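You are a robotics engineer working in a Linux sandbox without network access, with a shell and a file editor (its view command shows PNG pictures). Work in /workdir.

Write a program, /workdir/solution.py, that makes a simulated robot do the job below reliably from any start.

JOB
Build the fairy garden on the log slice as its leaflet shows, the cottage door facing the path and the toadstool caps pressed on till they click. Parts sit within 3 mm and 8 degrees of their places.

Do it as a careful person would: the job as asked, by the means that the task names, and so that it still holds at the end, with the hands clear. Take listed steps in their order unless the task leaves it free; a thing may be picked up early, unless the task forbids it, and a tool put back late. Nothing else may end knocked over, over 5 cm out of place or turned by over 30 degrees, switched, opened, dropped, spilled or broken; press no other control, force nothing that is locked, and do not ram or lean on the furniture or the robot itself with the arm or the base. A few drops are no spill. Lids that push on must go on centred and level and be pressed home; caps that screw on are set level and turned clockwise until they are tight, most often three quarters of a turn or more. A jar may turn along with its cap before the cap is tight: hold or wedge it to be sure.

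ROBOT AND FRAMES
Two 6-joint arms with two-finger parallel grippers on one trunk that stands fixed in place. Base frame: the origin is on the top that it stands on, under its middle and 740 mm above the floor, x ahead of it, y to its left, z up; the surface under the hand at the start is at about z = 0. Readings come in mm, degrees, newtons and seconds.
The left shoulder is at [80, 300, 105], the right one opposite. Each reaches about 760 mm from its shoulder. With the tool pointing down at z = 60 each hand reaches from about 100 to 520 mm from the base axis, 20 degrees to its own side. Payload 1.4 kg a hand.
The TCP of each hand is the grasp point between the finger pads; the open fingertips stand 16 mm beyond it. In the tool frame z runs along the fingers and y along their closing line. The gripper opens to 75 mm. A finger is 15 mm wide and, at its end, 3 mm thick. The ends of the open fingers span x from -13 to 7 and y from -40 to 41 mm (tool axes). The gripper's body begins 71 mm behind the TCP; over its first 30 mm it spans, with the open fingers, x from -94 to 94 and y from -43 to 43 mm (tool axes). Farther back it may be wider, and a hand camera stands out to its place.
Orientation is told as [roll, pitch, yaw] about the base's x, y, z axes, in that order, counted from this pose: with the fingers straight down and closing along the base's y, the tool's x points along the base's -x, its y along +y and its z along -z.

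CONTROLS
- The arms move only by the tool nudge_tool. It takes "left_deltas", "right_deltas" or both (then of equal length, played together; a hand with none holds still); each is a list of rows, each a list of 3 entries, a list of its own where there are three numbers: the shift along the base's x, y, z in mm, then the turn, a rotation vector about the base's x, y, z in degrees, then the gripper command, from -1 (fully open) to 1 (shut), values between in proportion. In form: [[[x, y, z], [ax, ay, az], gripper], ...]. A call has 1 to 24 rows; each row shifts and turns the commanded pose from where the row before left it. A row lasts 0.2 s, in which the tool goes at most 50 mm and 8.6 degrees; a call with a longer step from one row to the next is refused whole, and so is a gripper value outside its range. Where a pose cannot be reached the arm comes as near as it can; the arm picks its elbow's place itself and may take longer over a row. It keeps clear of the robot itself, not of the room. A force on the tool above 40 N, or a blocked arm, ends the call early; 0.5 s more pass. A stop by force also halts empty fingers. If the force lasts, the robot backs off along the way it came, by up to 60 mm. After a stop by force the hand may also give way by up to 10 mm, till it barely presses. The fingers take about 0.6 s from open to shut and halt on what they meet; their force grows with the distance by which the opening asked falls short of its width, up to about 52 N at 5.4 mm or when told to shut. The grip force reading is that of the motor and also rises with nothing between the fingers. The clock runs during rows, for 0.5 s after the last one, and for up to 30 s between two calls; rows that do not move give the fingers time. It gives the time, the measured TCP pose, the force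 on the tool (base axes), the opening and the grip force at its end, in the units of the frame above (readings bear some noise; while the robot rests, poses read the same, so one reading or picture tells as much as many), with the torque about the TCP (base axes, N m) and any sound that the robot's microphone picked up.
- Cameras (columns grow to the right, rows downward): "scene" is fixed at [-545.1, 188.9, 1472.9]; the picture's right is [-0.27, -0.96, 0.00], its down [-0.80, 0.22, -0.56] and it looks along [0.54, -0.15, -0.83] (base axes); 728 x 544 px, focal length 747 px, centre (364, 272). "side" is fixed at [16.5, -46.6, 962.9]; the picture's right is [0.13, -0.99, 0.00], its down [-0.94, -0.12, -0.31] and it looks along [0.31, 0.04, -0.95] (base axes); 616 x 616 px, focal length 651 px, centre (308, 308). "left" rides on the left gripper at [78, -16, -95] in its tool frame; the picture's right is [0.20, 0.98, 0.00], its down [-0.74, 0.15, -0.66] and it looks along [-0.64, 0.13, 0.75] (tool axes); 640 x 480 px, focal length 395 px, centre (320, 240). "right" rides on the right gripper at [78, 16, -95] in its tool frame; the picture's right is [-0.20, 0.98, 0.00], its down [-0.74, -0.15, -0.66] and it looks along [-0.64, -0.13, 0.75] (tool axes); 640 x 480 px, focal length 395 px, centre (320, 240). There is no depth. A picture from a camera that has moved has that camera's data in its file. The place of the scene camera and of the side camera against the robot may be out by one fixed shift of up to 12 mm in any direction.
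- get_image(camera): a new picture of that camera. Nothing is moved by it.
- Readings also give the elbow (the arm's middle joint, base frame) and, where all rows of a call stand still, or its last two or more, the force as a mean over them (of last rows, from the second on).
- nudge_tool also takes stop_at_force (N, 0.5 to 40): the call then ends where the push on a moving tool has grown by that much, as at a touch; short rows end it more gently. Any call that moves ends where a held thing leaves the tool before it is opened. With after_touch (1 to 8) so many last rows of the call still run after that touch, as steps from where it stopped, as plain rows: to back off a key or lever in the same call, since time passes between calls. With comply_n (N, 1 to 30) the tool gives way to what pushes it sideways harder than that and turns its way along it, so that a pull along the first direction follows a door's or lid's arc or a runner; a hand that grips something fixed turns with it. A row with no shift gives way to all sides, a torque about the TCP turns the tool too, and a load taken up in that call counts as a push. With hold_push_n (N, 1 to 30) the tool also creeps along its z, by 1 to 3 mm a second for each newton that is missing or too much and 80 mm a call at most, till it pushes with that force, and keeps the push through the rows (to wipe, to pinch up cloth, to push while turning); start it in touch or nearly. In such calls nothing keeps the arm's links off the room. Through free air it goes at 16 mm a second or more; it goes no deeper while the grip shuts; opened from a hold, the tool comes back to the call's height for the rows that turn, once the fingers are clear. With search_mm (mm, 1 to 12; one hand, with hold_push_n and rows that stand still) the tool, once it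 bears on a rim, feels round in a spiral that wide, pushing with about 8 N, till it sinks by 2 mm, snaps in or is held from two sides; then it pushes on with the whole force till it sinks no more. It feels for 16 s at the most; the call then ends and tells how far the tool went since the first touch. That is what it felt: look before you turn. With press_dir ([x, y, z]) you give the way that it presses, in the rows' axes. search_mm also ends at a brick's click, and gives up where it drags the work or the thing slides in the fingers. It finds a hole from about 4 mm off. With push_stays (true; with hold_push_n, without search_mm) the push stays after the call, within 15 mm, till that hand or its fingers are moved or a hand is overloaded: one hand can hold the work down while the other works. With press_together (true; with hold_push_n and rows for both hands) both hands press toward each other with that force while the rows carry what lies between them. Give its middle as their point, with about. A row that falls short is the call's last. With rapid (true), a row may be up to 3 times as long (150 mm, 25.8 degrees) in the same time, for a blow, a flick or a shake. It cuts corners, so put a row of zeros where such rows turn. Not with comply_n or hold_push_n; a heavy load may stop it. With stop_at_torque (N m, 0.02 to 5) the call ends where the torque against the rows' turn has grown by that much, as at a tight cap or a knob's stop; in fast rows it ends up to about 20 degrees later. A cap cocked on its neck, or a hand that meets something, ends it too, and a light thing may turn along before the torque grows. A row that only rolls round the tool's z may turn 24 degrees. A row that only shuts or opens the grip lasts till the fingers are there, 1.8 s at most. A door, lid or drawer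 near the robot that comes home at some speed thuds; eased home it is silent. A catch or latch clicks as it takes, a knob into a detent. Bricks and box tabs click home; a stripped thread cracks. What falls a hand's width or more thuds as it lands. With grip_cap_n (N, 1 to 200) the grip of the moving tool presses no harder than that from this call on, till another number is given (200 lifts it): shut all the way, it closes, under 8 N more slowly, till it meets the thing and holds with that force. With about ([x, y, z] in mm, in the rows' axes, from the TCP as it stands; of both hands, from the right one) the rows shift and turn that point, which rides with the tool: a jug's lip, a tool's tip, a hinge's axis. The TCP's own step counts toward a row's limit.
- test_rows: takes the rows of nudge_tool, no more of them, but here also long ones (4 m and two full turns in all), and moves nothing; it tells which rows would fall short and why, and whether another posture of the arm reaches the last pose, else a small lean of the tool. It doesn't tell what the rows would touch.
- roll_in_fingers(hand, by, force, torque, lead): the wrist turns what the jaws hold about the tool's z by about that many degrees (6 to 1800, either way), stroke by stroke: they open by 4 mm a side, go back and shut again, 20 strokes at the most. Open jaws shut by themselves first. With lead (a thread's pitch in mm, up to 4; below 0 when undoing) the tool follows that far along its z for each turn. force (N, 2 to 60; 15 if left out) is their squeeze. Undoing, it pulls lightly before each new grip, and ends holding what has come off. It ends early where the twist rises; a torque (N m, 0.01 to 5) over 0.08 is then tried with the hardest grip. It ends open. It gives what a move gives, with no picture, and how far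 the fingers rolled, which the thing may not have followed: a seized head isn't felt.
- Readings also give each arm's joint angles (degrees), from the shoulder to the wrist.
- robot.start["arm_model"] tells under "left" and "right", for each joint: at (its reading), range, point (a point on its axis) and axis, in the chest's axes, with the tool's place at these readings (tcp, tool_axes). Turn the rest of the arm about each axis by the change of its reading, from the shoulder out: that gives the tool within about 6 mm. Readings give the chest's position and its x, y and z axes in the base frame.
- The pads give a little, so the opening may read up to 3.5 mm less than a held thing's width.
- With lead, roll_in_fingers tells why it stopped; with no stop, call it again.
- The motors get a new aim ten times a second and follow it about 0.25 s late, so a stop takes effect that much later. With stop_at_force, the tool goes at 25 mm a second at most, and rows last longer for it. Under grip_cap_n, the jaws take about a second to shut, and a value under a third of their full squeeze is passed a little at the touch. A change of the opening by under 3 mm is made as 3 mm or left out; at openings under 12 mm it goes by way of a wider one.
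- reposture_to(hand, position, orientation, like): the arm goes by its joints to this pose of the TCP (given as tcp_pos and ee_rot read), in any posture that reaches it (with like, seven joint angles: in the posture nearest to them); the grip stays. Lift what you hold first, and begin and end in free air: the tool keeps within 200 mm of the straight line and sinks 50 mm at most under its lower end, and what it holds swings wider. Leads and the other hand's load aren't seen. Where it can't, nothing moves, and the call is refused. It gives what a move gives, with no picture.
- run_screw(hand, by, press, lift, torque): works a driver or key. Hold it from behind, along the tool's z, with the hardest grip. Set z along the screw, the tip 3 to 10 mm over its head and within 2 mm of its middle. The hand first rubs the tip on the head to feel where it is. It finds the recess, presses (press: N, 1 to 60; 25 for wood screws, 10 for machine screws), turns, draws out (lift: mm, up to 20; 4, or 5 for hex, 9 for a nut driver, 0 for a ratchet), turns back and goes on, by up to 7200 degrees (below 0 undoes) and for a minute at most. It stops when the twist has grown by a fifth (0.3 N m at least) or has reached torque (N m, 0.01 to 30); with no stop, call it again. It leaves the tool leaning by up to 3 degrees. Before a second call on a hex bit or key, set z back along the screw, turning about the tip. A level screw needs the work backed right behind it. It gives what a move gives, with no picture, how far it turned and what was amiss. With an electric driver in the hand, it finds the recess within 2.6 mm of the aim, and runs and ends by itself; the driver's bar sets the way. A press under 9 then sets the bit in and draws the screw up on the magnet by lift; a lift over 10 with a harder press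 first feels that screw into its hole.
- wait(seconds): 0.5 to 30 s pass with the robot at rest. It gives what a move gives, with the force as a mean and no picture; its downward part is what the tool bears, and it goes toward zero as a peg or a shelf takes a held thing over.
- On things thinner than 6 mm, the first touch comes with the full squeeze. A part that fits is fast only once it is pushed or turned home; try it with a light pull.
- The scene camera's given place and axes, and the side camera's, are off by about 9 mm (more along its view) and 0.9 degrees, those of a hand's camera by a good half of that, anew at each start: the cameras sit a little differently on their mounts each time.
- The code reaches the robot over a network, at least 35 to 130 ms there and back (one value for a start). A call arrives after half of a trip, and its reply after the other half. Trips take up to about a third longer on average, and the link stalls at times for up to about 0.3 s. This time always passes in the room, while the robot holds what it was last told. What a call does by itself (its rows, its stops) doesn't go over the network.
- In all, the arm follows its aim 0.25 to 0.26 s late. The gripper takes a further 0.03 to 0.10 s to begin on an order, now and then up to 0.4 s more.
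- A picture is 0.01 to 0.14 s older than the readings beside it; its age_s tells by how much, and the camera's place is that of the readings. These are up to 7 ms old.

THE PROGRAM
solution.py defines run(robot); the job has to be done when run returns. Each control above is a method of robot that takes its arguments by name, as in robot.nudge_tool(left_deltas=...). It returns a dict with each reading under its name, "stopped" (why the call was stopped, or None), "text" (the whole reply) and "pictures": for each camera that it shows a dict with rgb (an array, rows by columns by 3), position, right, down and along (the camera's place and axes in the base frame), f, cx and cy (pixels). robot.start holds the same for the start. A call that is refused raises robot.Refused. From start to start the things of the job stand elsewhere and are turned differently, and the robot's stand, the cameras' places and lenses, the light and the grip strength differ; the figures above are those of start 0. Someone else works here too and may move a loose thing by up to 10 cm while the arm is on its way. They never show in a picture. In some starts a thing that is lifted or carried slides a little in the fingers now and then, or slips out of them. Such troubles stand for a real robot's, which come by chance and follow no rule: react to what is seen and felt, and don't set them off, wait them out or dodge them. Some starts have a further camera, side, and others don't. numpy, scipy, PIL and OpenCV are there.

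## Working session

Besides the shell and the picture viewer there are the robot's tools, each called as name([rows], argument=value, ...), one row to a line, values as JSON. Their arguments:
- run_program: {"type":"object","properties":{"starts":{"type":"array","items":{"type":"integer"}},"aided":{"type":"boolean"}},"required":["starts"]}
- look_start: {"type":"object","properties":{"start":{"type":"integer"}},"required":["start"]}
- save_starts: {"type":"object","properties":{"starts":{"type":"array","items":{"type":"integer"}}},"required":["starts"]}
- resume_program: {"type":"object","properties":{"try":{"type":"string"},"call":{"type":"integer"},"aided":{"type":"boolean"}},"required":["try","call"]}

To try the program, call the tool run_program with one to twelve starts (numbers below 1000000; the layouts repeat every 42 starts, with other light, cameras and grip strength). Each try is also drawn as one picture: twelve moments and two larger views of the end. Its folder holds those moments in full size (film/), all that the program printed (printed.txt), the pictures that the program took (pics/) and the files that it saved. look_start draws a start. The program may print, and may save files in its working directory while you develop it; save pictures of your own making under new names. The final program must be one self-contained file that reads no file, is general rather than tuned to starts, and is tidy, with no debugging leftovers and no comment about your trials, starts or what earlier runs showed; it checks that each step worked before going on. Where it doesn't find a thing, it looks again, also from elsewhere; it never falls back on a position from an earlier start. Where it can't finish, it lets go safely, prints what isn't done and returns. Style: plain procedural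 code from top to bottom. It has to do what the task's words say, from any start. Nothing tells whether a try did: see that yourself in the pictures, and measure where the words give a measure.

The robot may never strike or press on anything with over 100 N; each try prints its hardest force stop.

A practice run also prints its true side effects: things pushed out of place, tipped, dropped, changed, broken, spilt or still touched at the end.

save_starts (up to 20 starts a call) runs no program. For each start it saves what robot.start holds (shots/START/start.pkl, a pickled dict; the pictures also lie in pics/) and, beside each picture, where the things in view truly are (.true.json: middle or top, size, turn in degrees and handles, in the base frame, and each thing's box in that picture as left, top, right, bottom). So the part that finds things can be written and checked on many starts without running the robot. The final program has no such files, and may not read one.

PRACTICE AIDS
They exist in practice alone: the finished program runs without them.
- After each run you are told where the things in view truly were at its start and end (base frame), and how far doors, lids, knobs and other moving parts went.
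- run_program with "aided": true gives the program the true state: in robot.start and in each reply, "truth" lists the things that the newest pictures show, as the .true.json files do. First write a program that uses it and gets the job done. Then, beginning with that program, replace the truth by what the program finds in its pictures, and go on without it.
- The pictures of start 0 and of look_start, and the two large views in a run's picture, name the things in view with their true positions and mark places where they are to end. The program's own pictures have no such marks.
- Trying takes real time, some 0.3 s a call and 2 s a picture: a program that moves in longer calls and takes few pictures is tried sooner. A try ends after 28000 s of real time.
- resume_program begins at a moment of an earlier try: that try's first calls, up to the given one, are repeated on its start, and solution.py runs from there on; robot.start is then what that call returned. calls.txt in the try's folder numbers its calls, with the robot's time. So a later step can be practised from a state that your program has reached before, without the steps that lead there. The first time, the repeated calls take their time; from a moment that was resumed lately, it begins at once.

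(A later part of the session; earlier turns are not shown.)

```bash
cd /workdir; cat src/p5.py; head -70 runs/026_start700040/say.txt
```

```text
# ---------------------------------------------------------------- views, and what they tell of the arms

GOOD_FIT = 0.25


def joints_now(job, hand):
    turn = Rotation.from_euler("xyz", job["reply"][hand + "_ee_rot"], degrees=True).as_rotvec(degrees=True)
    return solve_joints(hand, frame(turn, job["reply"][hand + "_tcp_pos"]) @ DOWN)


def opening_now(job, hand):
    return job["reply"][hand + "_grip_width"]


def tool_now(job, hand):
    return true_tool(hand, joints_now(job, hand), job["errors"][hand])


def view_of(rgb, focal):
    return {"smooth": cv2.GaussianBlur(rgb, (0, 0), 0.6), "focal": focal, "centre": (np.array(rgb.shape[1::-1]) - 1) / 2}


def take_in(job, reply):
    """Keeps the robot's newest reply, counts the clicks that it has heard, and notices if the load is gone."""
    load = job["load"]
    before = tool_now(job, load["hand"])[:3, 3] if load else None
    job["reply"] = reply
    job["clicks"] += "snap" in reply["text"]
    if "heard" in reply["text"]: say("heard", reply["text"].split("heard")[1][:60])
    if load and opening_now(job, load["hand"]) < 1.5:
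        here = tool_now(job, load["hand"])[:3, 3]
        job["load"], job["focus"] = None, (here + unit(before - here) * min(length(before - here), 80)) * (1, 1, 0)
        raise Setback(f"the {load['kind']} slipped out of the fingers")


def take_view(job, hand):
    """A new picture from a hand's camera, once the arm has stopped swinging, with the camera's pose."""
    for _ in range(5):
        joints = joints_now(job, hand)
        take_in(job, job["robot"].wait(seconds=0.5))
        if abs(joints_now(job, hand) - joints).max() < 0.2:
            break
    picture = job["robot"].get_image(camera=hand)["pictures"][hand]
    joints = joints_now(job, hand)
    view = {**view_of(picture["rgb"], picture["f"]), "hand": hand, "joints": joints,
            "camera": true_camera(hand, joints, job["errors"][hand]), "opening": opening_now(job, hand),
            "other joints": joints_now(job, OTHER[hand])}
    job["views"].append(view)
    return view


def hide_robot(job, view):
    """Sorts a view's pixels by colour. Those on the robot, on its load and on the picture's border count as hidden."""
    hand, other = view["hand"], OTHER[view["hand"]]
    tool = inverse(true_mount(hand, job["errors"][hand]))
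    in_hand = [(solid(finger_pieces(view["opening"], 62)), tool)]
    if job["load"] and job["load"]["hand"] == hand:
        in_hand.append((SHAPES[job["load"]["kind"]], tool @ job["load"]["pose"]))
    mask = mask_of(view, in_hand)
    mask[:3] = mask[round(0.85 * len(mask)):] = mask[:, :3] = mask[:, -3:] = 1
    for centres, radii in (arm_balls(hand, view["joints"], job["errors"][hand], np.zeros((0, 4))),
                           arm_balls(other, view["other joints"], job["errors"][other], hand_balls(other, 75)),
                           (MAST_BALLS[:, :3], MAST_BALLS[:, 3])):
        for centre, radius in zip(carry(inverse(view["camera"]), centres), radii):
            if centre[2] > 2 * radius:
                pixel = project(view, centre).astype(int).tolist()
                cv2.circle(mask, pixel, int(radius * view["focal"] / centre[2]), 1, -1)
    view["bins"] = np.where(mask, HIDDEN, colour_bins(view["smooth"], job["greys"][hand]))
    return view


def look(job, hand):
    return hide_robot(job, take_view(job, hand))


def study_camera(job, hand):
    """Finds a camera's colour cast and how it sits on its hand, from the grey fingers in the mean of its pictures."""
    views = [view for view in job["views"] if view["hand"] == hand]
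    view = view_of(np.uint8(np.mean([view["smooth"] for view in views], 0)), views[0]["focal"])
    pieces = finger_pieces(np.mean([view["opening"] for view in views]), 42)
    shape = solid([placed(piece, inverse(CAMERA_MOUNT[hand])) for piece in pieces])
    features, likeness = colour_features(view["smooth"]), LIKENESS[:, COLOUR_NAMES.index("grey")]
    fingers = mask_of(view, [(shape, np.eye(4))])
    job["greys"][hand] = np.median(features[cv2.erode(fingers, np.ones((25, 25))) > 0], 0)
    dark = features[..., 2] < (job["greys"][hand][2] + np.median(features[fingers == 0, 2])) / 2
    view["bins"] = np.where(dark, likeness.argmax(), likeness.argmin())
    view["bins"][round(0.8 * len(dark)):] = HIDDEN
    starts = [match_colours(view, shape, shifted(depth * Z), [], 20)[2] for depth in range(-24, 25, 4)]
    covariance = np.diag([0.3, 0.3, 0.3, 6, 6, 6]) ** 2
    fits = [fit_edges(view, shape, np.eye(4), [], np.eye(4), covariance, start, 8) for start in starts]
    fit = max(fits, key=lambda fit: fit["edges"])
    say("mount", hand, job["greys"][hand], twist(inverse(fit["pose"])), fit["edges"], fit["count"])
    if fit["edges"] < 0.3:
        raise Setback(f"the {hand} fingers weren't found in their camera's pictures")
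    job["errors"][hand][MOUNT] = job["usual errors"][hand][MOUNT] = twist(inverse(fit["pose"]))


def sighting_slopes(job, view, thing, pivot):
    """How a thing's pose in a view, about the pivot, depends on the arms' errors and the landmarks' places."""
    hand, errors = view["hand"], job["errors"][view["hand"]]
    if "slopes" not in view:
        cameras = np.array([true_camera(hand, view["joints"], errors + change) for change in 0.01 * np.eye(24)])
        view["slopes"] = twist(inverse(true_camera(hand, view["joints"], errors)) @ cameras).T / 0.01
    slopes = np.zeros((6, 48 + 3 * len(job["landmarks"])))
    slopes[:, 24 * HANDS.index(hand):][:, :24] = -adjoint(inverse(pivot)) @ view["slopes"]
    slopes[2:5, 48 + 3 * thing["number"]:][:, :3] = np.eye(3)
    return slopes


def sighting_noise(pivot):
    """What the model of the arm leaves unexplained in a single view, in degrees and mm."""
    return np.repeat([0.2, 0.5 + 0.0015 * length(pivot[:3, 3])], 3)


def add_sighting(job, view, thing, fit):
    noise = sighting_noise(fit["pivot"])
    strengths, ways = np.linalg.eigh(fit["information"] * np.outer(noise, noise))
    strengths = np.maximum(strengths, 1e-6)
    weights = np.sqrt(strengths / (1 + strengths))
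    root = weights[:, None] * ways.T / noise
    job["sightings"].append({
        "hand": view["hand"], "joints": view["joints"], "thing": thing, "root": root,
        "before": inverse(fit["pivot"]), "after": inverse(fit["pose"]) @ fit["pivot"],
        "offset": weights / strengths * (ways.T @ (fit["pull"] * noise)),
        "slopes": root @ sighting_slopes(job, view, thing, fit["pivot"])})
    adjust(job)


def misfits_of(job):
    """How far each sighting is from what the arms' errors and the landmarks' places imply, in units of its noise."""
    misfits = np.zeros((len(job["sightings"]), 6))
    for hand in HANDS:
        rows = [row for row, sighting in enumerate(job["sightings"]) if sighting["hand"] == hand]
        if rows:
            joints, before, after, roots, offsets = (np.array([job["sightings"][row][key] for row in rows])
                                                     for key in ("joints", "before", "after", "root", "offset"))
            poses = np.array([job["sightings"][row]["thing"]["pose"] for row in rows])
            changes = twist(before @ inverse(true_camera(hand, joints, job["errors"][hand])) @ poses @ after)
            misfits[rows] = (roots @ changes[..., None])[..., 0] - offsets
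    return misfits


def adjust(job):
    """Brings the arms' errors and the landmarks' places into line with all sightings."""
    count = len(job["landmarks"])
    stiffness = np.concatenate([ERROR_SPREAD] * 2 + [thing["doubt"] for thing in job["landmarks"]]) ** -2.0
    slopes = np.zeros((6 * len(job["sightings"]), len(stiffness)))
    for row, sighting in enumerate(job["sightings"]):
        slopes[6 * row:6 * row + 6, :sighting["slopes"].shape[1]] = sighting["slopes"]
    for _ in range(4):
        misfits = misfits_of(job)
        weighted = slopes.T * np.repeat(1 / (1 + (misfits ** 2).sum(1) / 12), 6)
        job["covariance"] = np.linalg.inv(weighted @ slopes + np.diag(stiffness))
        strayed = np.append([job["errors"][hand] - job["usual errors"][hand] for hand in HANDS], np.zeros(3 * count))
        step = -job["covariance"] @ (weighted @ misfits.ravel() + stiffness * strayed)
        for hand, change in zip(HANDS, step[:48].reshape(2, -1)):
            job["errors"][hand] += change
        turns, shifts = np.split(step[48:].reshape(-1, 3), [1], 1)
        middles = np.reshape([middle_of(thing) for thing in job["landmarks"]], (-1, 3))
        for thing, move in zip(job["landmarks"], frame(turns * Z, middles + shifts @ [X, Y]) @ shifted(-middles)):
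            thing["pose"] = move @ thing["pose"]
        if abs(slopes @ step).max(initial=0) < 1:
            break
    for hand in HANDS:
        views = [view for view in job["views"] if view["hand"] == hand]
        joints = np.reshape([view["joints"] for view in views], (-1, 6))
        for view, camera in zip(views, true_camera(hand, joints, job["errors"][hand])):
            view["camera"] = camera


# ---------------------------------------------------------------- things

def middle_of(thing):
    return carry(thing["pose"], [SHAPES[thing["kind"]]["middle"]])[0]


def things_of(job, kind):
    return [thing for thing in job["things"] if thing["kind"] == kind]


def place_on(thing, x, y, z, turn):
    return thing["pose"] @ frame(turn * Z, (x, y, z))


def add_thing(job, kind, pose, doubt):
    """Enters a thing at rest, doubt mm from this pose. It remains a landmark also after it has left its place."""
    thing = {"kind": kind, "pose": pose, "number": len(job["landmarks"]), "doubt": (5, doubt, doubt)}
    job["landmarks"].append(thing)
    job["things"].append(thing)
    adjust(job)
    return thing


def forget(job, thing):
    job["things"] = [other for other in job["things"] if other is not thing]


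def scene_for(job, view, thing):
    """The other things that lie near the line of sight to this one, in the camera's frame."""
    shape, back, scene = SHAPES[thing["kind"]], inverse(view["camera"]), []
    way = unit(middle_of(thing) - view["camera"][:3, 3])
    for other in job["things"]:
        aside = length(np.cross(way, middle_of(other) - view["camera"][:3, 3]))
        if other is not thing and aside < shape["radius"] + SHAPES[other["kind"]]["radius"]:
            scene.append((SHAPES[other["kind"]], back @ other["pose"]))
    return scene


def view_worth(view, kind, pose):
    """How well a view would show such a thing: the share of it that is in the picture, and less from afar."""
    points = carry(inverse(view["camera"]) @ pose, SHAPES[kind]["skin"][::10])
    if points[:, 2].min() < 30:
        return 0
    return np.mean(bins_at(view, project(view, points)) != HIDDEN) ** 2 * 300 / points[:, 2].mean()


def best_views(job, kind, pose, count):
    worth = np.array([view_worth(view, kind, pose) for view in job["views"]])
    return [job["views"][index] for index in np.argsort(-worth)[:count] if worth[index] > 0.12]


def measure(view, kind, pose, others, pivot, covariance):
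    """Fits a kind's shape near its expected pose. The fit's quality is high where edges and colours both agree."""
    shape = SHAPES[kind]
    spreads = np.sqrt(np.diag(covariance))
    start = match_colours(view, shape, pose, others, 2 + 3 * spreads[3:].max())[2]
    slack = (1 + np.radians(spreads[:3].max()) * shape["radius"]) * view["focal"] / pivot[2, 3]
    fit = fit_edges(view, shape, pose, others, pivot, covariance, start, np.clip(1.5 * slack, 3, 9))
    agreement, share = colours_agree(view, shape, fit["pose"], others)
    return {**fit, "share": share, "quality": fit["edges"] * agreement}


def sight(job, view, thing):
    """Measures a thing at rest in a view, as far around its expected pose as that is in doubt."""
    back = inverse(view["camera"])
    pivot = back @ shifted(middle_of(thing))
    slopes = sighting_slopes(job, view, thing, pivot)
    covariance = slopes @ job["covariance"] @ slopes.T + np.diag(2 * sighting_noise(pivot)) ** 2
    return measure(view, thing["kind"], back @ thing["pose"], scene_for(job, view, thing), pivot, covariance)


def borne_out(fit):
    """Whether a fit shows a known thing to be there still. In deep shade its edges alone have to do."""
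    return fit["count"] >= 10 and (fit["quality"] > GOOD_FIT or fit["edges"] > 0.55 and fit["quality"] > 0.08)


def mean_quality(fits):
    return sum(fit["quality"] * fit["share"] for fit in fits) / (sum(fit["share"] for fit in fits) + 0.15)


# ---------------------------------------------------------------- finding things

CELL = 5
MAP_X, MAP_Y = np.arange(-250, 900, CELL), np.arange(-850, 851, CELL)
CELLS = grid(MAP_X, MAP_Y, [0])


def bins_of(view, points):
    """The colour bins that a view has for points in the base frame."""
    return bins_at(view, project(view, carry(inverse(view["camera"]), points)))


def covered_by(view, things):
    return mask_of(view, [(SHAPES[thing["kind"]], inverse(view["camera"]) @ thing["pose"]) for thing in things])


def ground_levels(job):
    """For each cell of the map, the height that a loose thing would rest on."""
    levels = np.zeros(len(CELLS))
    for thing in job["things"]:
        if thing["kind"] in TOPS:
            outline = SHAPES[thing["kind"]]["faces"][0]
            local = carry(inverse(thing["pose"]), CELLS + Z)
            levels[(local @ outline[:, :3].T + outline[:, 3] < 0).all(1)] = TOPS[thing["kind"]]
    return levels


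def likely_spots(job, kind, count):
    """The places where the kind's colour stands out most in a patch of its size, apart from known things."""
    shape, colour = SHAPES[kind], COLOUR_NAMES.index(KINDS[kind][0])
    ground = CELLS + np.outer(ground_levels(job), Z)
    known = [thing for thing in job["things"] if kind in TOPS or thing["kind"] not in TOPS]
    bins = np.array([bins_of({**view, "bins": np.where(covered_by(view, known), HIDDEN, view["bins"])},
                             ground + min(shape["middle"][2] + 5, 36) * Z) for view in job["views"]])
    seen = bins != HIDDEN
    share = np.float32((LIKENESS[bins, colour] + seen).sum(0) / (2 * seen.sum(0) + 1)).reshape(len(MAP_X), -1)
    size = np.sqrt(np.ptp(shape["corners"][:, :2], axis=0).prod()) / 3 / CELL
    blobs = cv2.GaussianBlur(share, (0, 0), size) - cv2.GaussianBlur(share, (0, 0), 2.5 * size)
    peaks = np.flatnonzero((blobs >= cv2.dilate(blobs, np.ones((2 * int(size) + 5,) * 2))) & (blobs > 0.04))
    return ground[peaks[np.argsort(-blobs.ravel()[peaks])][:count]]


def rest_poses(kind, spot, step):
    """The ways in which such a thing may rest with its middle over a spot on a level surface."""
    shape, (_, period, rests) = SHAPES[kind], KINDS[kind]
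    poses = []
    for rest in rests:
        turns = np.arange(0, period if rest in (UPRIGHT, UPSIDE_DOWN) else 360, step)
        foot = (*carry(frame(rest), [shape["middle"]])[0, :2], carry(frame(rest), shape["corners"])[:, 2].min())
        poses.extend(shifted(spot) @ turned(Z, turns) @ frame(rest, np.negative(foot)))
    return poses


def level_to(view, matched, pose):
    """The pose moved level so that the camera sees it where it was matched."""
    eye, target = view["camera"][:3, 3], (view["camera"] @ matched)[:3, 3]
    return shifted(eye + (target - eye) * (pose[2, 3] - eye[2]) / (target[2] - eye[2]) - pose[:3, 3]) @ pose


def upright_bonus(pose):
    return 0.06 * (pose[2, 2] > 0.99)


def rank_poses(job, kind, poses, reach):
    """The best score and the poses that the colours bear out best: all are tried in one view, a few in others too."""
    totals, shares = np.zeros(len(poses)), np.full(len(poses), 0.1)
    chosen, poses = range(len(poses)), list(poses)
    for number, view in enumerate(best_views(job, kind, poses[0], 4)):
        others = scene_for(job, view, {"kind": kind, "pose": poses[0]})
        for index in chosen:
            pose = inverse(view["camera"]) @ poses[index]
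            score, share, matched = match_colours(view, SHAPES[kind], pose, others, reach)
            totals[index] += score
            shares[index] += share
            if number == 0:
                poses[index] = level_to(view, matched, poses[index])
        chosen = sorted(chosen, key=lambda index: -totals[index] / shares[index] - upright_bonus(poses[index]))[:12]
    return totals[chosen[0]] / shares[chosen[0]], [poses[index] for index in chosen]


def choose_pose(job, kind, poses):
    """Lets the edges decide between the first few poses that differ clearly.

    A holder is also tried all along its length, since what stands in it can look like its end."""
    if kind in TOPS:
        poses = rank_poses(job, kind, poses[0] @ shifted(np.outer(range(-48, 49, 8), X)), 8)[1][:1] + poses
    distinct = []
    for pose in poses:
        if all(length(twist(inverse(other) @ pose)[:3]) > 40 for other in distinct):
            distinct.append(pose)
    if len(distinct) == 1 or kind == "slice":
        return distinct[0]
    views, marks = best_views(job, kind, poses[0], 3), []
    for pose in distinct[:5]:
        thing, covariance = {"kind": kind, "pose": pose}, np.diag([0.3, 0.3, 6, 3, 3, 0.7]) ** 2
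        marks.append(upright_bonus(pose) + mean_quality([
            measure(view, kind, inverse(view["camera"]) @ pose, scene_for(job, view, thing),
                    inverse(view["camera"]) @ shifted(middle_of(thing)), covariance) for view in views]))
    say("choose", np.array(marks), [twist(p)[:3].round().tolist() for p in distinct[:5]])
    return distinct[np.argmax(marks)]


def confirm(job, kind, pose, doubt):
    """Enters a thing about doubt mm from this pose if its shape fits in the views that show it, two at the least.

    Gives how well it fits."""
    known = {key: list(job[key]) for key in ("landmarks", "things", "sightings")}
    thing, fits = add_thing(job, kind, pose, doubt), []
    for view in best_views(job, kind, pose, 8):
        fits.append(sight(job, view, thing))
        if fits[-1]["quality"] > GOOD_FIT and fits[-1]["share"] > 0.35:
            add_sighting(job, view, thing, fits[-1])
    say("confirm", kind, middle_of(thing), mean_quality(fits), np.array([f["quality"] for f in fits]))
    if mean_quality(fits) < GOOD_FIT - 0.02 or len(job["sightings"]) < len(known["sightings"]) + 2:
        job.update(known)
        adjust(job)
    return mean_quality(fits)


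def vacant(job, kind, pose):
    """Whether such a thing could be here without running into the mast or a known thing."""
    middle = middle_of({"kind": kind, "pose": pose})
    inner = (middle + carry(pose, SHAPES[kind]["skin"][::10])) / 2
    for thing in job["things"]:
        faces = SHAPES[thing["kind"]]["faces"]
        heights = faces[..., :3] @ carry(inverse(thing["pose"]), inner).T + faces[..., 3:]
        if (heights < 0).all(1).any(0).mean() > 0.3 or length(middle - middle_of(thing)) < 10:
            return False
    return length(middle[:2]) > 60


def lacking(job, kind):
    return COUNTS[kind] - len(things_of(job, kind)) - bool(job["load"] and job["load"]["kind"] == kind)


def identify(job, kind, groups, reach):
    """Tries groups of poses, one group to a place, and enters the things of the kind that turn out to be there.

    Gives the promise and the pose of each place that is worth a closer look."""
    ranked = sorted((rank_poses(job, kind, poses, reach) for poses in groups), key=lambda pair: -pair[0])
    say(kind, [(round(float(s), 2), *p[0][:2, 3].round().tolist()) for s, p in ranked])
    leads = []
    for score, poses in ranked:
        if score > 0.2 and lacking(job, kind) and vacant(job, kind, poses[0]):
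            quality = confirm(job, kind, choose_pose(job, kind, poses), min(reach, 15)) if score > 0.35 else 0.1
            leads.append((score + 2 * quality, poses[0]))
    return leads


def search(job, kind):
    """Looks in the present views for the things of a kind that are lacking, first in the holes that take them.

    Gives the points where there are signs of one still, the most promising first."""
    leads = []
    if lacking(job, kind):
        sockets = [[place_on(thing, *socket)] for thing in job["things"]
                   for socket in SOCKETS.get(thing["kind"], {}).get(kind, [])]
        leads += identify(job, kind, sockets, 5)
    if lacking(job, kind):
        spots = likely_spots(job, kind, lacking(job, kind) + 5)
        groups = [rest_poses(kind, spot, 6 if kind in TOPS else 15) for spot in spots]
        leads += identify(job, kind, groups, max(18, 0.42 * SHAPES[kind]["radius"]))
    return [middle_of({"kind": kind, "pose": pose}) for _, pose in sorted(leads, key=lambda lead: -lead[0])
            if lacking(job, kind) and vacant(job, kind, pose)]


def leaflet_heights(job, cells, standing):
    """How high the cells can be taken where the leaflet, the nearest broad thing, leans away from the slice."""
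    _, labels, sizes, _ = cv2.connectedComponentsWithStats(np.uint8(standing))
    offsets = (cells - middle_of(things_of(job, "slice")[0]))[..., :2]
    broad = offsets[standing & (sizes[labels, cv2.CC_STAT_AREA] > 300)]
    nearest = length(broad).min(initial=1e3)
    depths = offsets @ unit(broad[length(broad) < nearest + 15].sum(0)) - nearest
    return np.where((length(offsets) < nearest + 150) & (depths > -10), 50 + depths / 0.3, np.inf)


def map_clutter(job):
    """Points on all else that stands ahead of the robot: columns as high as they hide the table from every view."""
    cells = CELLS.reshape(len(MAP_X), -1, 3)[::2, ::2]
    views = []
    for view in job["views"]:
        bare = np.uint8(cv2.blur(LIKENESS[view["bins"], COLOUR_NAMES.index("table")], (5, 5)) > 0.3)
        bare |= cv2.dilate(covered_by(view, job["things"]), np.ones((9, 9))) & (view["bins"] != HIDDEN)
        bare = cv2.morphologyEx(bare, cv2.MORPH_OPEN, np.ones((7, 7)))
        views.append({**view, "bins": np.where(view["bins"] == HIDDEN, HIDDEN, bare)})
    bins = np.array([bins_of(view, cells) for view in views])
    job["bare cells"] = cells[cv2.erode(np.uint8((bins == 1).any(0)), np.ones((9, 9))) > 0]
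    from_feet = np.min([length(cells - SHOULDER[hand] * (1, 1, 0)) for hand in HANDS], 0)
    standing, layers = (bins == 0).any(0) & (from_feet > 130) & (length(cells) > 80) & (cells[..., 0] >= 0), []
    limits = np.minimum(270 + np.maximum(from_feet - 330, 0), leaflet_heights(job, cells, standing))
    for height in range(5, 500, 10):
        standing &= height < limits
        standing[standing] = np.all([bins_of(view, cells[standing] + height * Z) != 1 for view in views], 0)
        layers.append(standing.copy())
    layers = np.array(layers)
    level, row, column = np.nonzero(layers & ~binary_erosion(layers, border_value=1))
    job["clutter"] = cells[row, column] + np.outer(5 + 10 * level, Z)
4 10s ====== cottage (0, 52, 28, 0)
5 10s travel left [[-10.0, -38.0, 91.0, 82.0, 75.0, 80.0]]
43 66s travel right [[-10.0, -38.0, 91.0, 82.0, 75.0, 80.0]]
78 119s mount left [0.0, 0.0, 4.170000076293945] [0.16, 0.1, -0.24, -0.25, -2.1, 13.17] 0.59 345
78 119s mount right [0.17000000178813934, -0.10999999940395355, 4.230000019073486] [0.19, -0.1, -0.26, -2.93, -0.14, 1.11] 0.55 397
78 119s slice []
78 119s slice [(0.2, 352.0, -174.0), (0.19, 448.0, 654.0), (0.14, 670.0, -766.0), (0.14, 166.0, -775.0)]
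78 119s fence holder []
78 119s fence holder [(0.6, 367.0, -294.0), (0.47, 281.0, 220.0), (0.41, 344.0, -717.0), (0.38, 241.0, -125.0), (0.38, 688.0, -740.0), (0.34, 119.0, -738.0)]
78 119s choose [0.39, 0.18] [[0.0, 0.0, 114.0], [0.0, 0.0, 24.0]]
78 119s confirm fence holder [380.37, -280.57, 10.0] 0.43 [0.52, 0.58, 0.11, 0.6, 0.09, 0.61, 0.52, 0.67]
78 119s peg holder []
78 119s peg holder [(0.7, 279.0, 209.0), (0.48, 302.0, 131.0), (0.4, 95.0, -781.0), (0.37, 361.0, -717.0), (0.36, 705.0, -780.0), (0.34, 365.0, -125.0)]
78 119s confirm peg holder [237.25, 187.13, 10.0] 0.72 [0.75, 0.79, 0.68, 0.73, 0.86, 0.45, 0.85, 0.72]
78 119s cottage []
78 119s cottage [(0.67, 290.0, -428.0), (0.41, -102.0, 589.0), (0.39, -98.0, -153.0), (0.39, -90.0, -598.0), (0.34, 512.0, 19.0), (0.26, 822.0, -170.0)]
78 119s choose [0.65, 0.63, 0.19, 0.27, 0.18] [[0.0, 0.0, -90.0], [0.0, 0.0, 90.0], [0.0, 0.0, 150.0], [0.0, 0.0, -15.0], [0.0, 0.0, 30.0]]
78 119s confirm cottage [289.58, -432.05, 30.05] 0.58 [0.53, 0.62, 0.72, 0.62, 0.44, 0.6]
78 119s roof []
78 119s roof [(0.88, 237.0, -281.0), (0.49, 343.0, 618.0), (0.43, 948.0, -207.0), (0.43, 514.0, -255.0), (0.38, 529.0, -104.0), (0.35, 561.0, 759.0)]
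78 119s choose [0.58, 0.24, 0.23, 0.24] [[0.0, 0.0, 30.0], [0.0, 0.0, 105.0], [36.0, 10.0, -146.0], [15.0, 25.0, -59.0]]
78 119s confirm roof [239.15, -281.03, 19.2] 0.58 [0.53, 0.57, 0.57, 0.64, 0.62, 0.58, 0.71, 0.54]
78 119s fence [(0.83, 377.0, -280.0), (0.82, 335.0, -297.0), (0.02, 416.0, -267.0)]
78 119s confirm fence [376.12, -279.16, 32.25] 0.57 [0.59, 0.59, 0.61, 0.57, 0.64, 0.49, 0.57]
78 119s confirm fence [335.14, -294.44, 32.25] 0.56 [0.66, 0.59, 0.45, 0.47, 0.67, 0.59]
78 119s arch [(0.53, 421.0, -264.0), (-0.0, 334.0, -297.0), (-0.01, 380.0, -279.0)]
78 119s confirm arch [418.94, -263.37, 49.5] 0.35 [0.34, 0.29, 0.37, 0.33, 0.43, 0.42, 0.29]
78 119s stem []
78 119s stem [(0.68, -78.0, 400.0), (0.66, 116.0, 12.0), (0.64, 136.0, 150.0), (0.63, 176.0, 186.0), (0.62, 37.0, 1.0), (0.6, 323.0, -40.0), (0.55, 36.0, -32.0), (0.35, 326.0, -850.0)]
78 119s choose [0.19, 0.24, 0.08, 0.17] [[92.0, -12.0, -12.0], [16.0, 123.0, 116.0], [30.0, -114.0, -108.0], [0.0, 0.0, 0.0]]
78 119s confirm stem [-85.53, 373.33, 8.0] 0.24 [0.31]
78 119s choose [0.53, 0.11, 0.14, 0.1, 0.11] [[0.0, 0.0, 0.0], [88.0, 36.0, 34.0], [43.0, -104.0, -99.0], [0.0, -131.0, -124.0], [93.0, 0.0, 0.0]]
78 119s confirm stem [117.28, 12.24, 23.5] 0.47 [0.5, 0.44, 0.63, 0.48, 0.31, 0.48, 0.55]
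78 119s choose [0.48, 0.19, 0.2, 0.11, 0.11] [[0.0, 0.0, 0.0], [91.0, -24.0, -23.0], [30.0, 114.0, 108.0], [63.0, 83.0, 78.0], [78.0, -60.0, -57.0]]
78 119s confirm stem [137.68, 149.59, 23.5] 0.48 [0.47, 0.42, 0.51, 0.45, 0.69]
78 119s choose [0.46, 0.11, 0.12, 0.08, 0.08] [[0.0, 0.0, 0.0], [91.0, -24.0, -23.0], [43.0, 104.0, 99.0], [0.0, -131.0, -124.0], [92.0, 12.0, 12.0]]
78 119s confirm stem [179.69, 186.47, 23.5] 0.47 [0.43, 0.36, 0.52, 0.52, 0.57]
78 119s cap []
78 119s cap [(0.67, 424.0, 228.0), (0.64, 393.0, 130.0), (0.63, 444.0, -74.0), (0.58, 388.0, 641.0), (0.34, 327.0, 244.0), (0.23, 868.0, -333.0), (0.22, 568.0, 808.0), (0.17, -82.0, 600.0)]
78 119s choose [0.5, 0.61] [[-180.0, -0.0, -0.0], [0.0, 0.0, 0.0]]
78 119s confirm cap [429.28, 227.46, 9.5] 0.54 [0.6, 0.55, 0.55, 0.53, 0.6, 0.54, 0.53, 0.5]
78 119s choose [0.61, 0.52] [[0.0, 0.0, 0.0], [-180.0, -0.0, -0.0]]
78 119s confirm cap [393.85, 127.64, 9.5] 0.54 [0.58, 0.59, 0.54, 0.56, 0.57, 0.57, 0.6, 0.35]
78 119s choose [0.47, 0.37] [[0.0, 0.0, 0.0], [-180.0, -0.0, -0.0]]
78 119s confirm cap [443.62, -77.84, 9.5] 0.38 [0.41, 0.35, 0.52, 0.36, 0.53, 0.48, 0.18, 0.23]
78 119s lantern [(0.77, 245.0, 272.0), (0.11, 243.0, 189.0), (0.08, 244.0, 231.0), (0.05, 243.0, 146.0), (0.05, 245.0, 103.0)]
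78 119s confirm lantern [243.47, 272.8, 49.25] 0.61 [0.65, 0.6, 0.69, 0.69, 0.6, 0.53, 0.67, 0.55]
78 119s pot [(0.27, 244.0, 269.0), (0.17, 243.0, 187.0), (0.15, 242.0, 227.0), (0.08, 241.0, 105.0), (0.07, 241.0, 146.0)]
78 119s pot [(0.76, 325.0, 235.0), (0.48, 379.0, 586.0), (0.37, 595.0, 818.0), (0.21, 557.0, -99.0), (0.19, 547.0, -269.0), (0.15, 549.0, -235.0)]
78 119s choose [0.73, 0.22, 0.15, 0.17, 0.13] [[0.0, 0.0, 0.0], [-180.0, -0.0, -0.0], [78.0, -45.0, -48.0], [51.0, 88.0, 93.0], [29.0, -107.0, -113.0]]
78 119s confirm pot [323.97, 236.46, 17.05] 0.61 [0.74, 0.68, 0.68, 0.63, 0.6, 0.61, 0.52, 0.48]
78 119s SETBACK the log slice wasn't found
78 119s ====== cottage (0, 52, 28, 0)
79 119s travel left [[-20.0, -38.0, 91.0, 82.0, 77.0, 84.0]]
117 206s travel right [[-11.0, -38.0, 91.0, 82.0, 69.0, 84.0]]
156 264s slice []
156 264s slice [(0.85, 289.0, -56.0), (0.32, 933.0, -1.0), (0.18, 645.0, 890.0), (0.18, 699.0, -781.0), (0.15, 389.0, 575.0), (0.11, 177.0, -876.0)]
156 264s confirm slice [285.93, -55.92, 26.5] 0.72 [0.76, 0.75, 0.74, 0.76, 0.71, 0.71, 0.74, 0.77]
156 264s found [('fence holder', [375.0, -283.0, 10.0]), ('peg holder', [246.0, 188.0, 10.0]), ('cottage', [290.0, -434.0, 30.0]), ('roof', [239.0, -281.0, 19.0]), ('fence', [376.0, -282.0, 32.0]), ('fence', [334.0, -297.0, 32.0]), ('arch', [418.0, -268.0, 50.0]), ('stem', [122.0, 14.0, 24.0]), ('stem', [146.0, 150.0, 23.0]), ('stem', [186.0, 186.0, 24.0]), ('cap', [434.0, 225.0, 10.0]), ('cap', [396.0, 126.0, 10.0]), ('cap', [444.0, -80.0, 10.0]), ('lantern', [246.0, 272.0, 49.0]), ('pot', [325.0, 236.0, 17.0]), ('slice', [286.0, -56.0, 27.0])] []
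156 264s ====== cottage (0, 52, 28, 0)
156 264s door [1.96, -0.05, 0.1, -2.59]
156 264s ====== cottage (0, 52, 28, 0)
156 264s plan [290.04, -433.77, 30.05] right 0.61 44 9.0 [0.0, 0.0, 0.0] True
158 276s travel right [[-32.0, 1.0, 110.0, 67.0, 99.0, 60.0]]
161 281s observe cottage 0.77 0.87 1.0 419 [-1.15, -0.11, -0.12, -0.26, -2.74, 2.37]
165 284s observe cottage 0.71 0.75 0.96 416 [-1.18, 0.11, 0.26, -0.33, -1.87, 2.15]
168 287s gripped cottage 44 43.2 [-0.05, -0.07, -0.26, -0.55, -0.43, -0.78]
172 290s follow [0.37, 0.7, 0.7, 0.7, 0.7]
172 290s load cottage 0.7 387 [-0.2, 0.04, 0.1, -0.7, 0.08, -0.4] 43.2
172 290s ====== cottage (0, 52, 28, 0)
```

```bash
cd /workdir; cat off2.py t20.py fv.py; cat src/p3.py; ls runs/026_start700040 runs/026_start700040/film
```

```text
import time,sys,os,copy
os.environ['OPENBLAS_NUM_THREADS']='1'
for f in('p1','p1b','p2','p3','p4','p5','p6','p7','p8'):
    if os.path.exists(f'src/{f}.py'): exec(compile(open(f'src/{f}.py').read(),f'src/{f}.py','exec'))
cv2.setNumThreads(1)
np.set_printoptions(suppress=True,linewidth=200,precision=2)
from dl import *; from mont import mont
VERB=True
def say(*a):
    if VERB: print(*[np.round(x, 2).tolist() if isinstance(x, (np.ndarray, float, np.floating)) else x for x in a])
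class One:
    def get_image(s,camera): return s.r
    def wait(s,seconds): return s.job['reply']
    def test_rows(s,**k): return {'text':'every row is in reach'}
def survey_job(run):
    st,log=load(run); R=One(); job=R.job=dict(robot=R,reply=st,errors={h:USUAL_ERRORS.copy() for h in HANDS},views=[],landmarks=[],things=[],sightings=[],load=None,shunned={h:[] for h in HANDS},clicks=0,refused={h:[] for h in HANDS},greys={},focus=None,clutter=np.zeros((0,3)),random=np.random.default_rng(0)); job['usual errors']={h:USUAL_ERRORS.copy() for h in HANDS}
    for n,k,r in log:
        if n=='get_image':
            R.r=r; take_view(job,k['camera'])
            if len(job['views'])==22: break
        elif 'left_tcp_pos' in r: job['reply']=r
    for h in HANDS: study_camera(job,h)
    adjust(job)
    for v in job['views']: hide_robot(job,v)
    return job
def compare(job,run):
    T=truth0(run); A=[];Bq=[];out=[]; used=set()
    for t in job['things']:
        c=[(length(np.array(u['centre'][:2])-middle_of(t)[:2]),i) for i,u in enumerate(T) if KIND[u['name']]==t['kind']]
        if c and min(c)[0]<30: used.add(min(c)[1]); A.append((t,T[min(c)[1]]))
        else: out.append('FALSE %s %s'%(t['kind'],middle_of(t).round()))
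    out+=['MISS %s %s'%(u['name'],u['centre']) for i,u in enumerate(T) if i not in used]
    if len(A)>2:
        a=np.array([middle_of(t)[:2] for t,u in A])@[1,1j]; b=np.array([u['centre'][:2] for t,u in A])@[1,1j]; r=((b-b.mean())*np.conj(a-a.mean())).sum(); r/=abs(r); e=abs((a-a.mean())*r-(b-b.mean()))
        for (t,u),x in zip(A,e):
            tilt=angle_between(t['pose'][:3,2],Z); per=KINDS[t['kind']][1]; dy=(twist(t['pose'])[2]+np.degrees(np.angle(r))-u['yaw']+per/2)%per-per/2
            if abs(tilt-u['tilt'])>10 or (per>15 and abs(dy)>4) or x>4 or abs(middle_of(t)[2]-u['centre'][2])>5: out.append('OFF %s d%.1f tilt %d/%d dyaw %d z %d'%(t['kind'],x,tilt,u['tilt'],dy,middle_of(t)[2]))
        out.insert(0,'gauge %.1f %.2f err %.1f/%.1f'%(abs(a.mean()-b.mean()),np.degrees(np.angle(r)),np.median(e),e.max()))
    return out
def draw(job,v,things=None):
    im=v['smooth'].copy(); im[v['bins']==HIDDEN]//=2
    for t in things or job['things']:
        if view_worth(v,t['kind'],t['pose'])>0:
            for u in visible_edges(v,SHAPES[t['kind']],inverse(v['camera'])@t['pose'],scene_for(job,v,t))[1]: im[int(round(u[1])),int(round(u[0]))]=(0,255,255)
    return im
def topmap(job):
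    im=np.zeros((len(MAP_X)//2+1,len(MAP_Y)//2+1,3),np.uint8)
    ix=lambda P:(np.clip(((P[:,0]-MAP_X[0])/10+.5).astype(int),0,len(im)-1),np.clip(((P[:,1]-MAP_Y[0])/10+.5).astype(int),0,im.shape[1]-1))
    im[ix(job['bare cells'])]=(0,60,0)
    C=job['clutter']; C=C[np.argsort(C[:,2])]; im[ix(C)]=cv2.applyColorMap(np.uint8(np.clip(30+C[:,2]*.6,0,255))[:,None],cv2.COLORMAP_JET)[:,0,::-1]
    for t in job['things']: im[ix(carry(t['pose'],SHAPES[t['kind']]['skin']))]=255
    im[ix(np.array([SHOULDER['left'],SHOULDER['right'],(0,0,0)]))]=(255,0,255)
    return cv2.resize(im[::-1,::-1],None,fx=3,fy=3,interpolation=0)
if __name__=='__main__':
    VERB=len(sys.argv)==2
    for s in sys.argv[1:]:
        t0=time.time(); run='011_start'+s; job=survey_job(run)
        search(job,COUNTS); t1=time.time(); map_clutter(job)
        print(s,'%.0fs %.1fs'%(t1-t0,time.time()-t1),len(job['sightings']),len(job['clutter']),np.percentile(length(misfits_of(job)),[50,90]).round(1),compare(job,run),flush=True)
        job['robot']=None; pickle.dump(job,open(f'v/job{s}.pkl','wb'))
import off2; from off2 import *
off2.VERB=False
for run in sys.argv[1:]:
    t0=time.time(); job=survey_job(run); Q=[]
    off2.say=lambda *a:Q.append(a)
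    for k in COUNTS: search(job,k)
    map_clutter(job)
    print(run,'%.0fs'%(time.time()-t0),len(job['sightings']),len(job['clutter']),len(job['bare cells']),compare(job,run),[(a[1][:5],round(float(a[3]),2)) for a in Q if a[0]=='confirm'],flush=True)
"""Recorded fits: fv.py run i,j,k [crop]"""
from off2 import *
import zlib,functools
@functools.lru_cache(64)
def files(run):
    log=pickle.load(open(f'runs/{run}/log.pkl','rb'))[1]
    F=sorted((f for f in glob.glob(f'runs/{run}/pics/*.png') if '/000_' not in f),key=lambda f:int(os.path.basename(f).split('_')[0]))
    return dict(zip([i+1 for i,e in enumerate(log) if e[0]=='get_image'],F))
@functools.lru_cache(8)
def rawview(run,call,focal):
    v=view_of(np.ascontiguousarray(cv2.imread(files(run)[call])[...,::-1]),focal)
    v['bins']=colour_bins(v['smooth'],grey_of(run,'left' if 'left' in files(run)[call] else 'right')); return v
@functools.lru_cache(200)
def grey_of(run,h):
    fs=[f for f in files(run).values() if h in f][:11]
    v=view_of(np.uint8(np.mean([cv2.imread(f)[...,::-1] for f in fs],0)),395.1)
    m=mask_of(v,[(solid(finger_pieces(75,42)),inverse(CAMERA_MOUNT[h]))])
    return np.median(colour_features(v['smooth'])[cv2.erode(m,np.ones((25,25)))>0],0)
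def fits_of(run): return [{**f,'run':run} for f in pickle.load(open(f'runs/{run}/fits.pkl','rb'))]
def viewof(f):
    v=rawview(f['run'],f['call'],f['focal']); m=np.unpackbits(np.frombuffer(zlib.decompress(f['mask']),np.uint8)).reshape(480,640)
    return {**v,'bins':np.where(m,HIDDEN,v['bins']).astype(np.uint16),'camera':f['camera']}
def others(f): return [(SHAPES[k] if k in SHAPES else solid(finger_pieces(k,62)),p) for k,p in f['others']]
def again(f): return measure(viewof(f),f['kind'],f['pose'],others(f),f['pivot'],f['cov'])
def overlay(fs,crop=None,zoom=1):
    v=viewof(fs[-1]); im=v['smooth'].copy(); im[v['bins']==HIDDEN]=im[v['bins']==HIDDEN]*0.85
    P=[visible_edges(viewof(f),SHAPES[f['kind']],f['fit']['pose'],others(f))[1] for f in fs]; x0=y0=0
    if crop:
        c=project(v,carry(fs[0]['fit']['pose'],[SHAPES[fs[0]['kind']]['middle']]))[0]
        x0,y0=int(np.clip(c[0]-crop/2,0,640-crop)),int(np.clip(c[1]-crop/2,0,480-crop)); im=im[y0:y0+crop,x0:x0+crop]
    im=cv2.resize(im,None,fx=zoom,fy=zoom,interpolation=cv2.INTER_CUBIC)
    for p,col in zip(P,[(0,255,255),(255,0,255),(255,255,0),(0,255,0)]*9):
        for u in ((p-(x0,y0)+.5)*zoom).astype(int):
            if 0<=u[0]<im.shape[1] and 0<=u[1]<im.shape[0]: im[u[1]:u[1]+1+(zoom>1),u[0]:u[0]+1+(zoom>1)]=col
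    return im
def group(F,i):
    best={}
    for f in F:
        if f['call']==i:
            key=(f['kind'],'sight' in f['caller'] and tuple((f['pose'][:3,3]/20).round()))
            if key not in best or f['fit'].get('quality',1)>best[key]['fit'].get('quality',1): best[key]=f
    return list(best.values())
if __name__=='__main__':
    F=fits_of(sys.argv[1]); idx=[int(x) for x in sys.argv[2].split(',')]; crop=int(sys.argv[3]) if len(sys.argv)>3 else None
    mont([overlay(group(F,i),crop,max(1,480//crop) if crop else 1) for i in idx],min(len(idx),2 if len(idx)==4 else 3),'v/a.png',idx,1 if crop or len(idx)<5 else .8)


# ---------------------------------------------------------------- fitting a shape to a picture

def project(view, points):
    """Pixels of points that are given in the camera's frame."""
    return points[..., :2] / np.maximum(points[..., 2:], 1) * view["focal"] + view["centre"]


def rays_through(view, pixels):
    return np.concatenate([(pixels - view["centre"]) / view["focal"], np.ones(pixels.shape[:-1] + (1,))], -1)


def bins_at(view, pixels):
    """The colour bins at these pixels. The picture's border counts as hidden, and so does all beyond it."""
    columns, rows = np.moveaxis(np.clip(pixels + 0.5, 0, 2 * view["centre"]).astype(int), -1, 0)
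    return view["bins"][rows, columns]


def mask_of(view, scene):
    """Where the (shape, pose) pairs show in a view. Poses are in the camera's frame."""
    mask = np.zeros(view["smooth"].shape[:2], np.uint8)
    for points in (carry(pose, corners) for shape, pose in scene for corners in shape["pieces"]):
        if points[:, 2].min() > 10:
            cv2.fillConvexPoly(mask, cv2.convexHull(project(view, points).round().astype(np.int32)), 1)
    return mask


def match_colours(view, shape, pose, others, reach):
    """Slides the shape across the picture, by up to reach mm, to where the colours bear it out best.

    Poses are in the camera's frame. Gives the score (1 at best, 0 for nothing there), the share of the shape that
    is in sight, and the pose."""
    corners = np.clip(project(view, carry(pose, shape["corners"])), -150, 2 * view["centre"] + 150)
    step = max(1, np.sqrt(np.ptp(corners, axis=0).prod()) / np.clip(shape["radius"] / 3, 18, 40))
    spans = [np.arange(values.min() - 2 * step, values.max() + 3 * step, step) for values in corners.T]
    pixels = grid(*spans)
    rays = rays_through(view, pixels)
    depth, owner, colour, _ = cast([(shape, pose)], rays)
    other_depth, _, other_colour, _ = cast(others, rays)
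    counts = np.bincount(colour[owner == 0], minlength=1)
    inside = (owner == 0) & (depth < other_depth) & ((other_colour != STONE) | (colour != WHITE))
    around = cv2.dilate(np.uint8(inside).reshape(len(spans[0]), -1), np.ones((5, 5))).ravel() > 0
    around &= (owner < 0) & (other_colour != counts.argmax())
    if inside.sum() < 5:
        return 0, 0, pose
    weights = np.append(counts[colour[inside]] ** -0.5 / np.sqrt(counts).sum(),
                        np.full(around.sum(), -inside.sum() / counts.sum() / (around.sum() + 1))) / 2
    colours = np.append(colour[inside], np.full(around.sum(), counts.argmax()))
    pixels = np.concatenate([pixels[inside], pixels[around]])
    scale = carry(pose, [shape["middle"]])[0, 2] / view["focal"]
    slide, span = np.zeros(2), reach / scale
    while True:
        slides = slide + grid(range(-4, 5), range(-4, 5)) * span / 4
        bins = bins_at(view, pixels + slides[:, None])
        scores = LIKENESS[bins, colours] @ weights
        best = np.argmax(scores - 0.04 * (length(slides) * scale / reach) ** 2)
        slide, span = slides[best], span / 2
        if span < max(2.4, step):
            return scores[best], (bins[best] != HIDDEN) @ abs(weights), shifted((*slide * scale, 0)) @ pose


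def colours_agree(view, shape, pose, others):
    """How well the colours bear out the part of a shape that is in sight, and that part's share."""
    score, share, _ = match_colours(view, shape, pose, others, 0.01)
    return score / (share + 0.02), share


def visible_edges(view, shape, pose, others):
    """Points on the edges that the shape shows: in the camera's frame, as pixels, the ways across, the colours."""
    facing = (shape["sides"] @ (inverse(pose)[:3, 3] - shape["ends"][:, 0])[..., None])[..., 0] > 0
    sharp = (shape["sides"][:, 0] * shape["sides"][:, 1]).sum(1) < 0.8
    ends = carry(pose, shape["ends"][(facing.sum(1) == 1) | (facing.all(1) & sharp)])
    places = project(view, ends) / view["centre"] - 1
    ends = ends[(places.min(1) < 1).all(1) & (places.max(1) > -1).all(1) & (ends[..., 2].min(1) > 15)]
    runs = np.diff(project(view, ends), axis=1)[:, 0]
    reached = np.append(0, np.cumsum(np.minimum(length(runs), 600)))
    stations = np.arange(1, reached[-1], max(2, reached[-1] / 700))
    on = np.searchsorted(reached, stations) - 1
    points = ends[on, 0] + ((stations - reached[on]) / np.diff(reached)[on])[:, None] * (ends[on, 1] - ends[on, 0])
    pixels, across = project(view, points), unit(runs[on]) @ np.array([[0, 1], [-1, 0]])
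    rays = rays_through(view, pixels + np.array([0, -1.2, 1.2])[:, None, None] * across)
    depth, owner, colour, normal = (found.reshape((3, len(points)) + found.shape[1:])
                                    for found in cast([(shape, pose)] + others, rays.reshape(-1, 3)))
    hidden = (depth[0] < points[:, 2] - 0.5) | ((owner[1:] > 0) & (depth[1:] < points[:, 2] - 3)).any(0)
    hidden |= (bins_at(view, pixels + np.array([-3, 3])[:, None, None] * across) == HIDDEN).any(0)
    marked = (colour[1] != colour[2]) | (abs(depth[1] - depth[2]) > 6) | ((normal[1] * normal[2]).sum(1) < 0.7)
    keep = ~hidden & marked & (owner[1:] == 0).any(0)
    return points[keep], pixels[keep], across[keep], colour[1:, keep]


def find_edges(view, pixels, across, colours, radius):
    """How many pixels across each expected edge lies in the picture, and how clear it is there, from 0 to 1."""
    offsets = np.arange(-round(radius) - 2, round(radius) + 2.1, 0.5)
    places = pixels[:, None] + across[:, None] * offsets[:, None]
    levels = cv2.remap(view["smooth"], np.float32(places), None, cv2.INTER_LINEAR, None, cv2.BORDER_REPLICATE) * 1.0
    change = length(levels[:, 4:] - levels[:, :-4])
    contrast = (change / (levels[:, 4:] + levels[:, :-4] + 40).mean(-1))[:, 1:-1]
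    bins = bins_at(view, places)
    agreement = (bins[:, :-6] != HIDDEN) * (bins[:, 6:] != HIDDEN) * 1.0
    for side, colour in zip((bins[:, :-6], bins[:, 6:]), colours[..., None]):
        agreement *= np.where(colour < 0, 1, 0.7 + 0.3 * LIKENESS[side, colour])
    peaks = (change[:, 1:-1] >= change[:, 2:]) & (change[:, 1:-1] >= change[:, :-2])
    scores = peaks * np.minimum(contrast, 0.5) * agreement * np.exp(-0.85 * (offsets[3:-3] / radius) ** 2)
    row, best = np.arange(len(pixels)), scores.argmax(1)
    before, at, after = (change[row, best + shift] for shift in range(3))
    fine = 0.25 * np.clip((before - after) / (before - 2 * at + after - 1e-9), -1, 1)
    return offsets[best + 3] + fine, (scores[row, best] > 0) * np.minimum(contrast[row, best] / 0.15, 1) ** 2


def fit_edges(view, shape, pose, others, pivot, covariance, start, reach):
    """Fits the shape to the picture's edges, searching from start on and up to reach pixels across.

    The shape is expected at pose, give or take a turn and a shift with this covariance in the pivot's frame."""
    change = twist(inverse(pivot) @ start @ inverse(pose) @ pivot)
    stiffness = np.linalg.inv(covariance)
    fit = {"pose": start, "edges": 0, "count": 0}
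    for radius in np.geomspace(reach, 1.8, 5):
        points, pixels, across, colours = visible_edges(view, shape, fit["pose"], others)
        if len(points) < 8:
            return {**fit, "edges": 0}
        offsets, clearness = find_edges(view, pixels, across, colours, radius)
        slopes = np.c_[across, -(across * points[:, :2]).sum(1) / points[:, 2]] * view["focal"] / points[:, 2:]
        levers = carry(inverse(pivot), points) - change[3:]
        jacobian = np.c_[np.radians(np.cross(levers, slopes @ pivot[:3, :3])), slopes @ pivot[:3, :3]]
        step = np.zeros(6)
        for _ in range(3):
            weighted = jacobian.T * clearness / (1 + (3 * (offsets - jacobian @ step) / radius) ** 2)
            step = np.linalg.solve(weighted @ jacobian + stiffness, weighted @ offsets - stiffness @ change)
        change, offsets = change + step, offsets - jacobian @ step
        fit = {"pose": pivot @ frame(change[:3], change[3:]) @ inverse(pivot) @ pose, "count": len(points),
               "pivot": pivot @ shifted(change[3:]), "information": weighted @ jacobian, "pull": weighted @ offsets,
               "edges": np.mean(np.sqrt(clearness) / (1 + (offsets / 0.9) ** 4)), "change": change}
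    return fit
runs/026_start700040:
calls.txt
film
film.png
fits.pkl
job.pkl
log.pkl
pics
printed.txt
say.txt
solution.py

runs/026_start700040/film:
00_0s.png
01_27s.png
02_65s.png
03_92s.png
04_148s.png
05_186s.png
06_246s.png
07_312s.png
08_386s.png
09_475s.png
10_620s.png
11_731s.png
```

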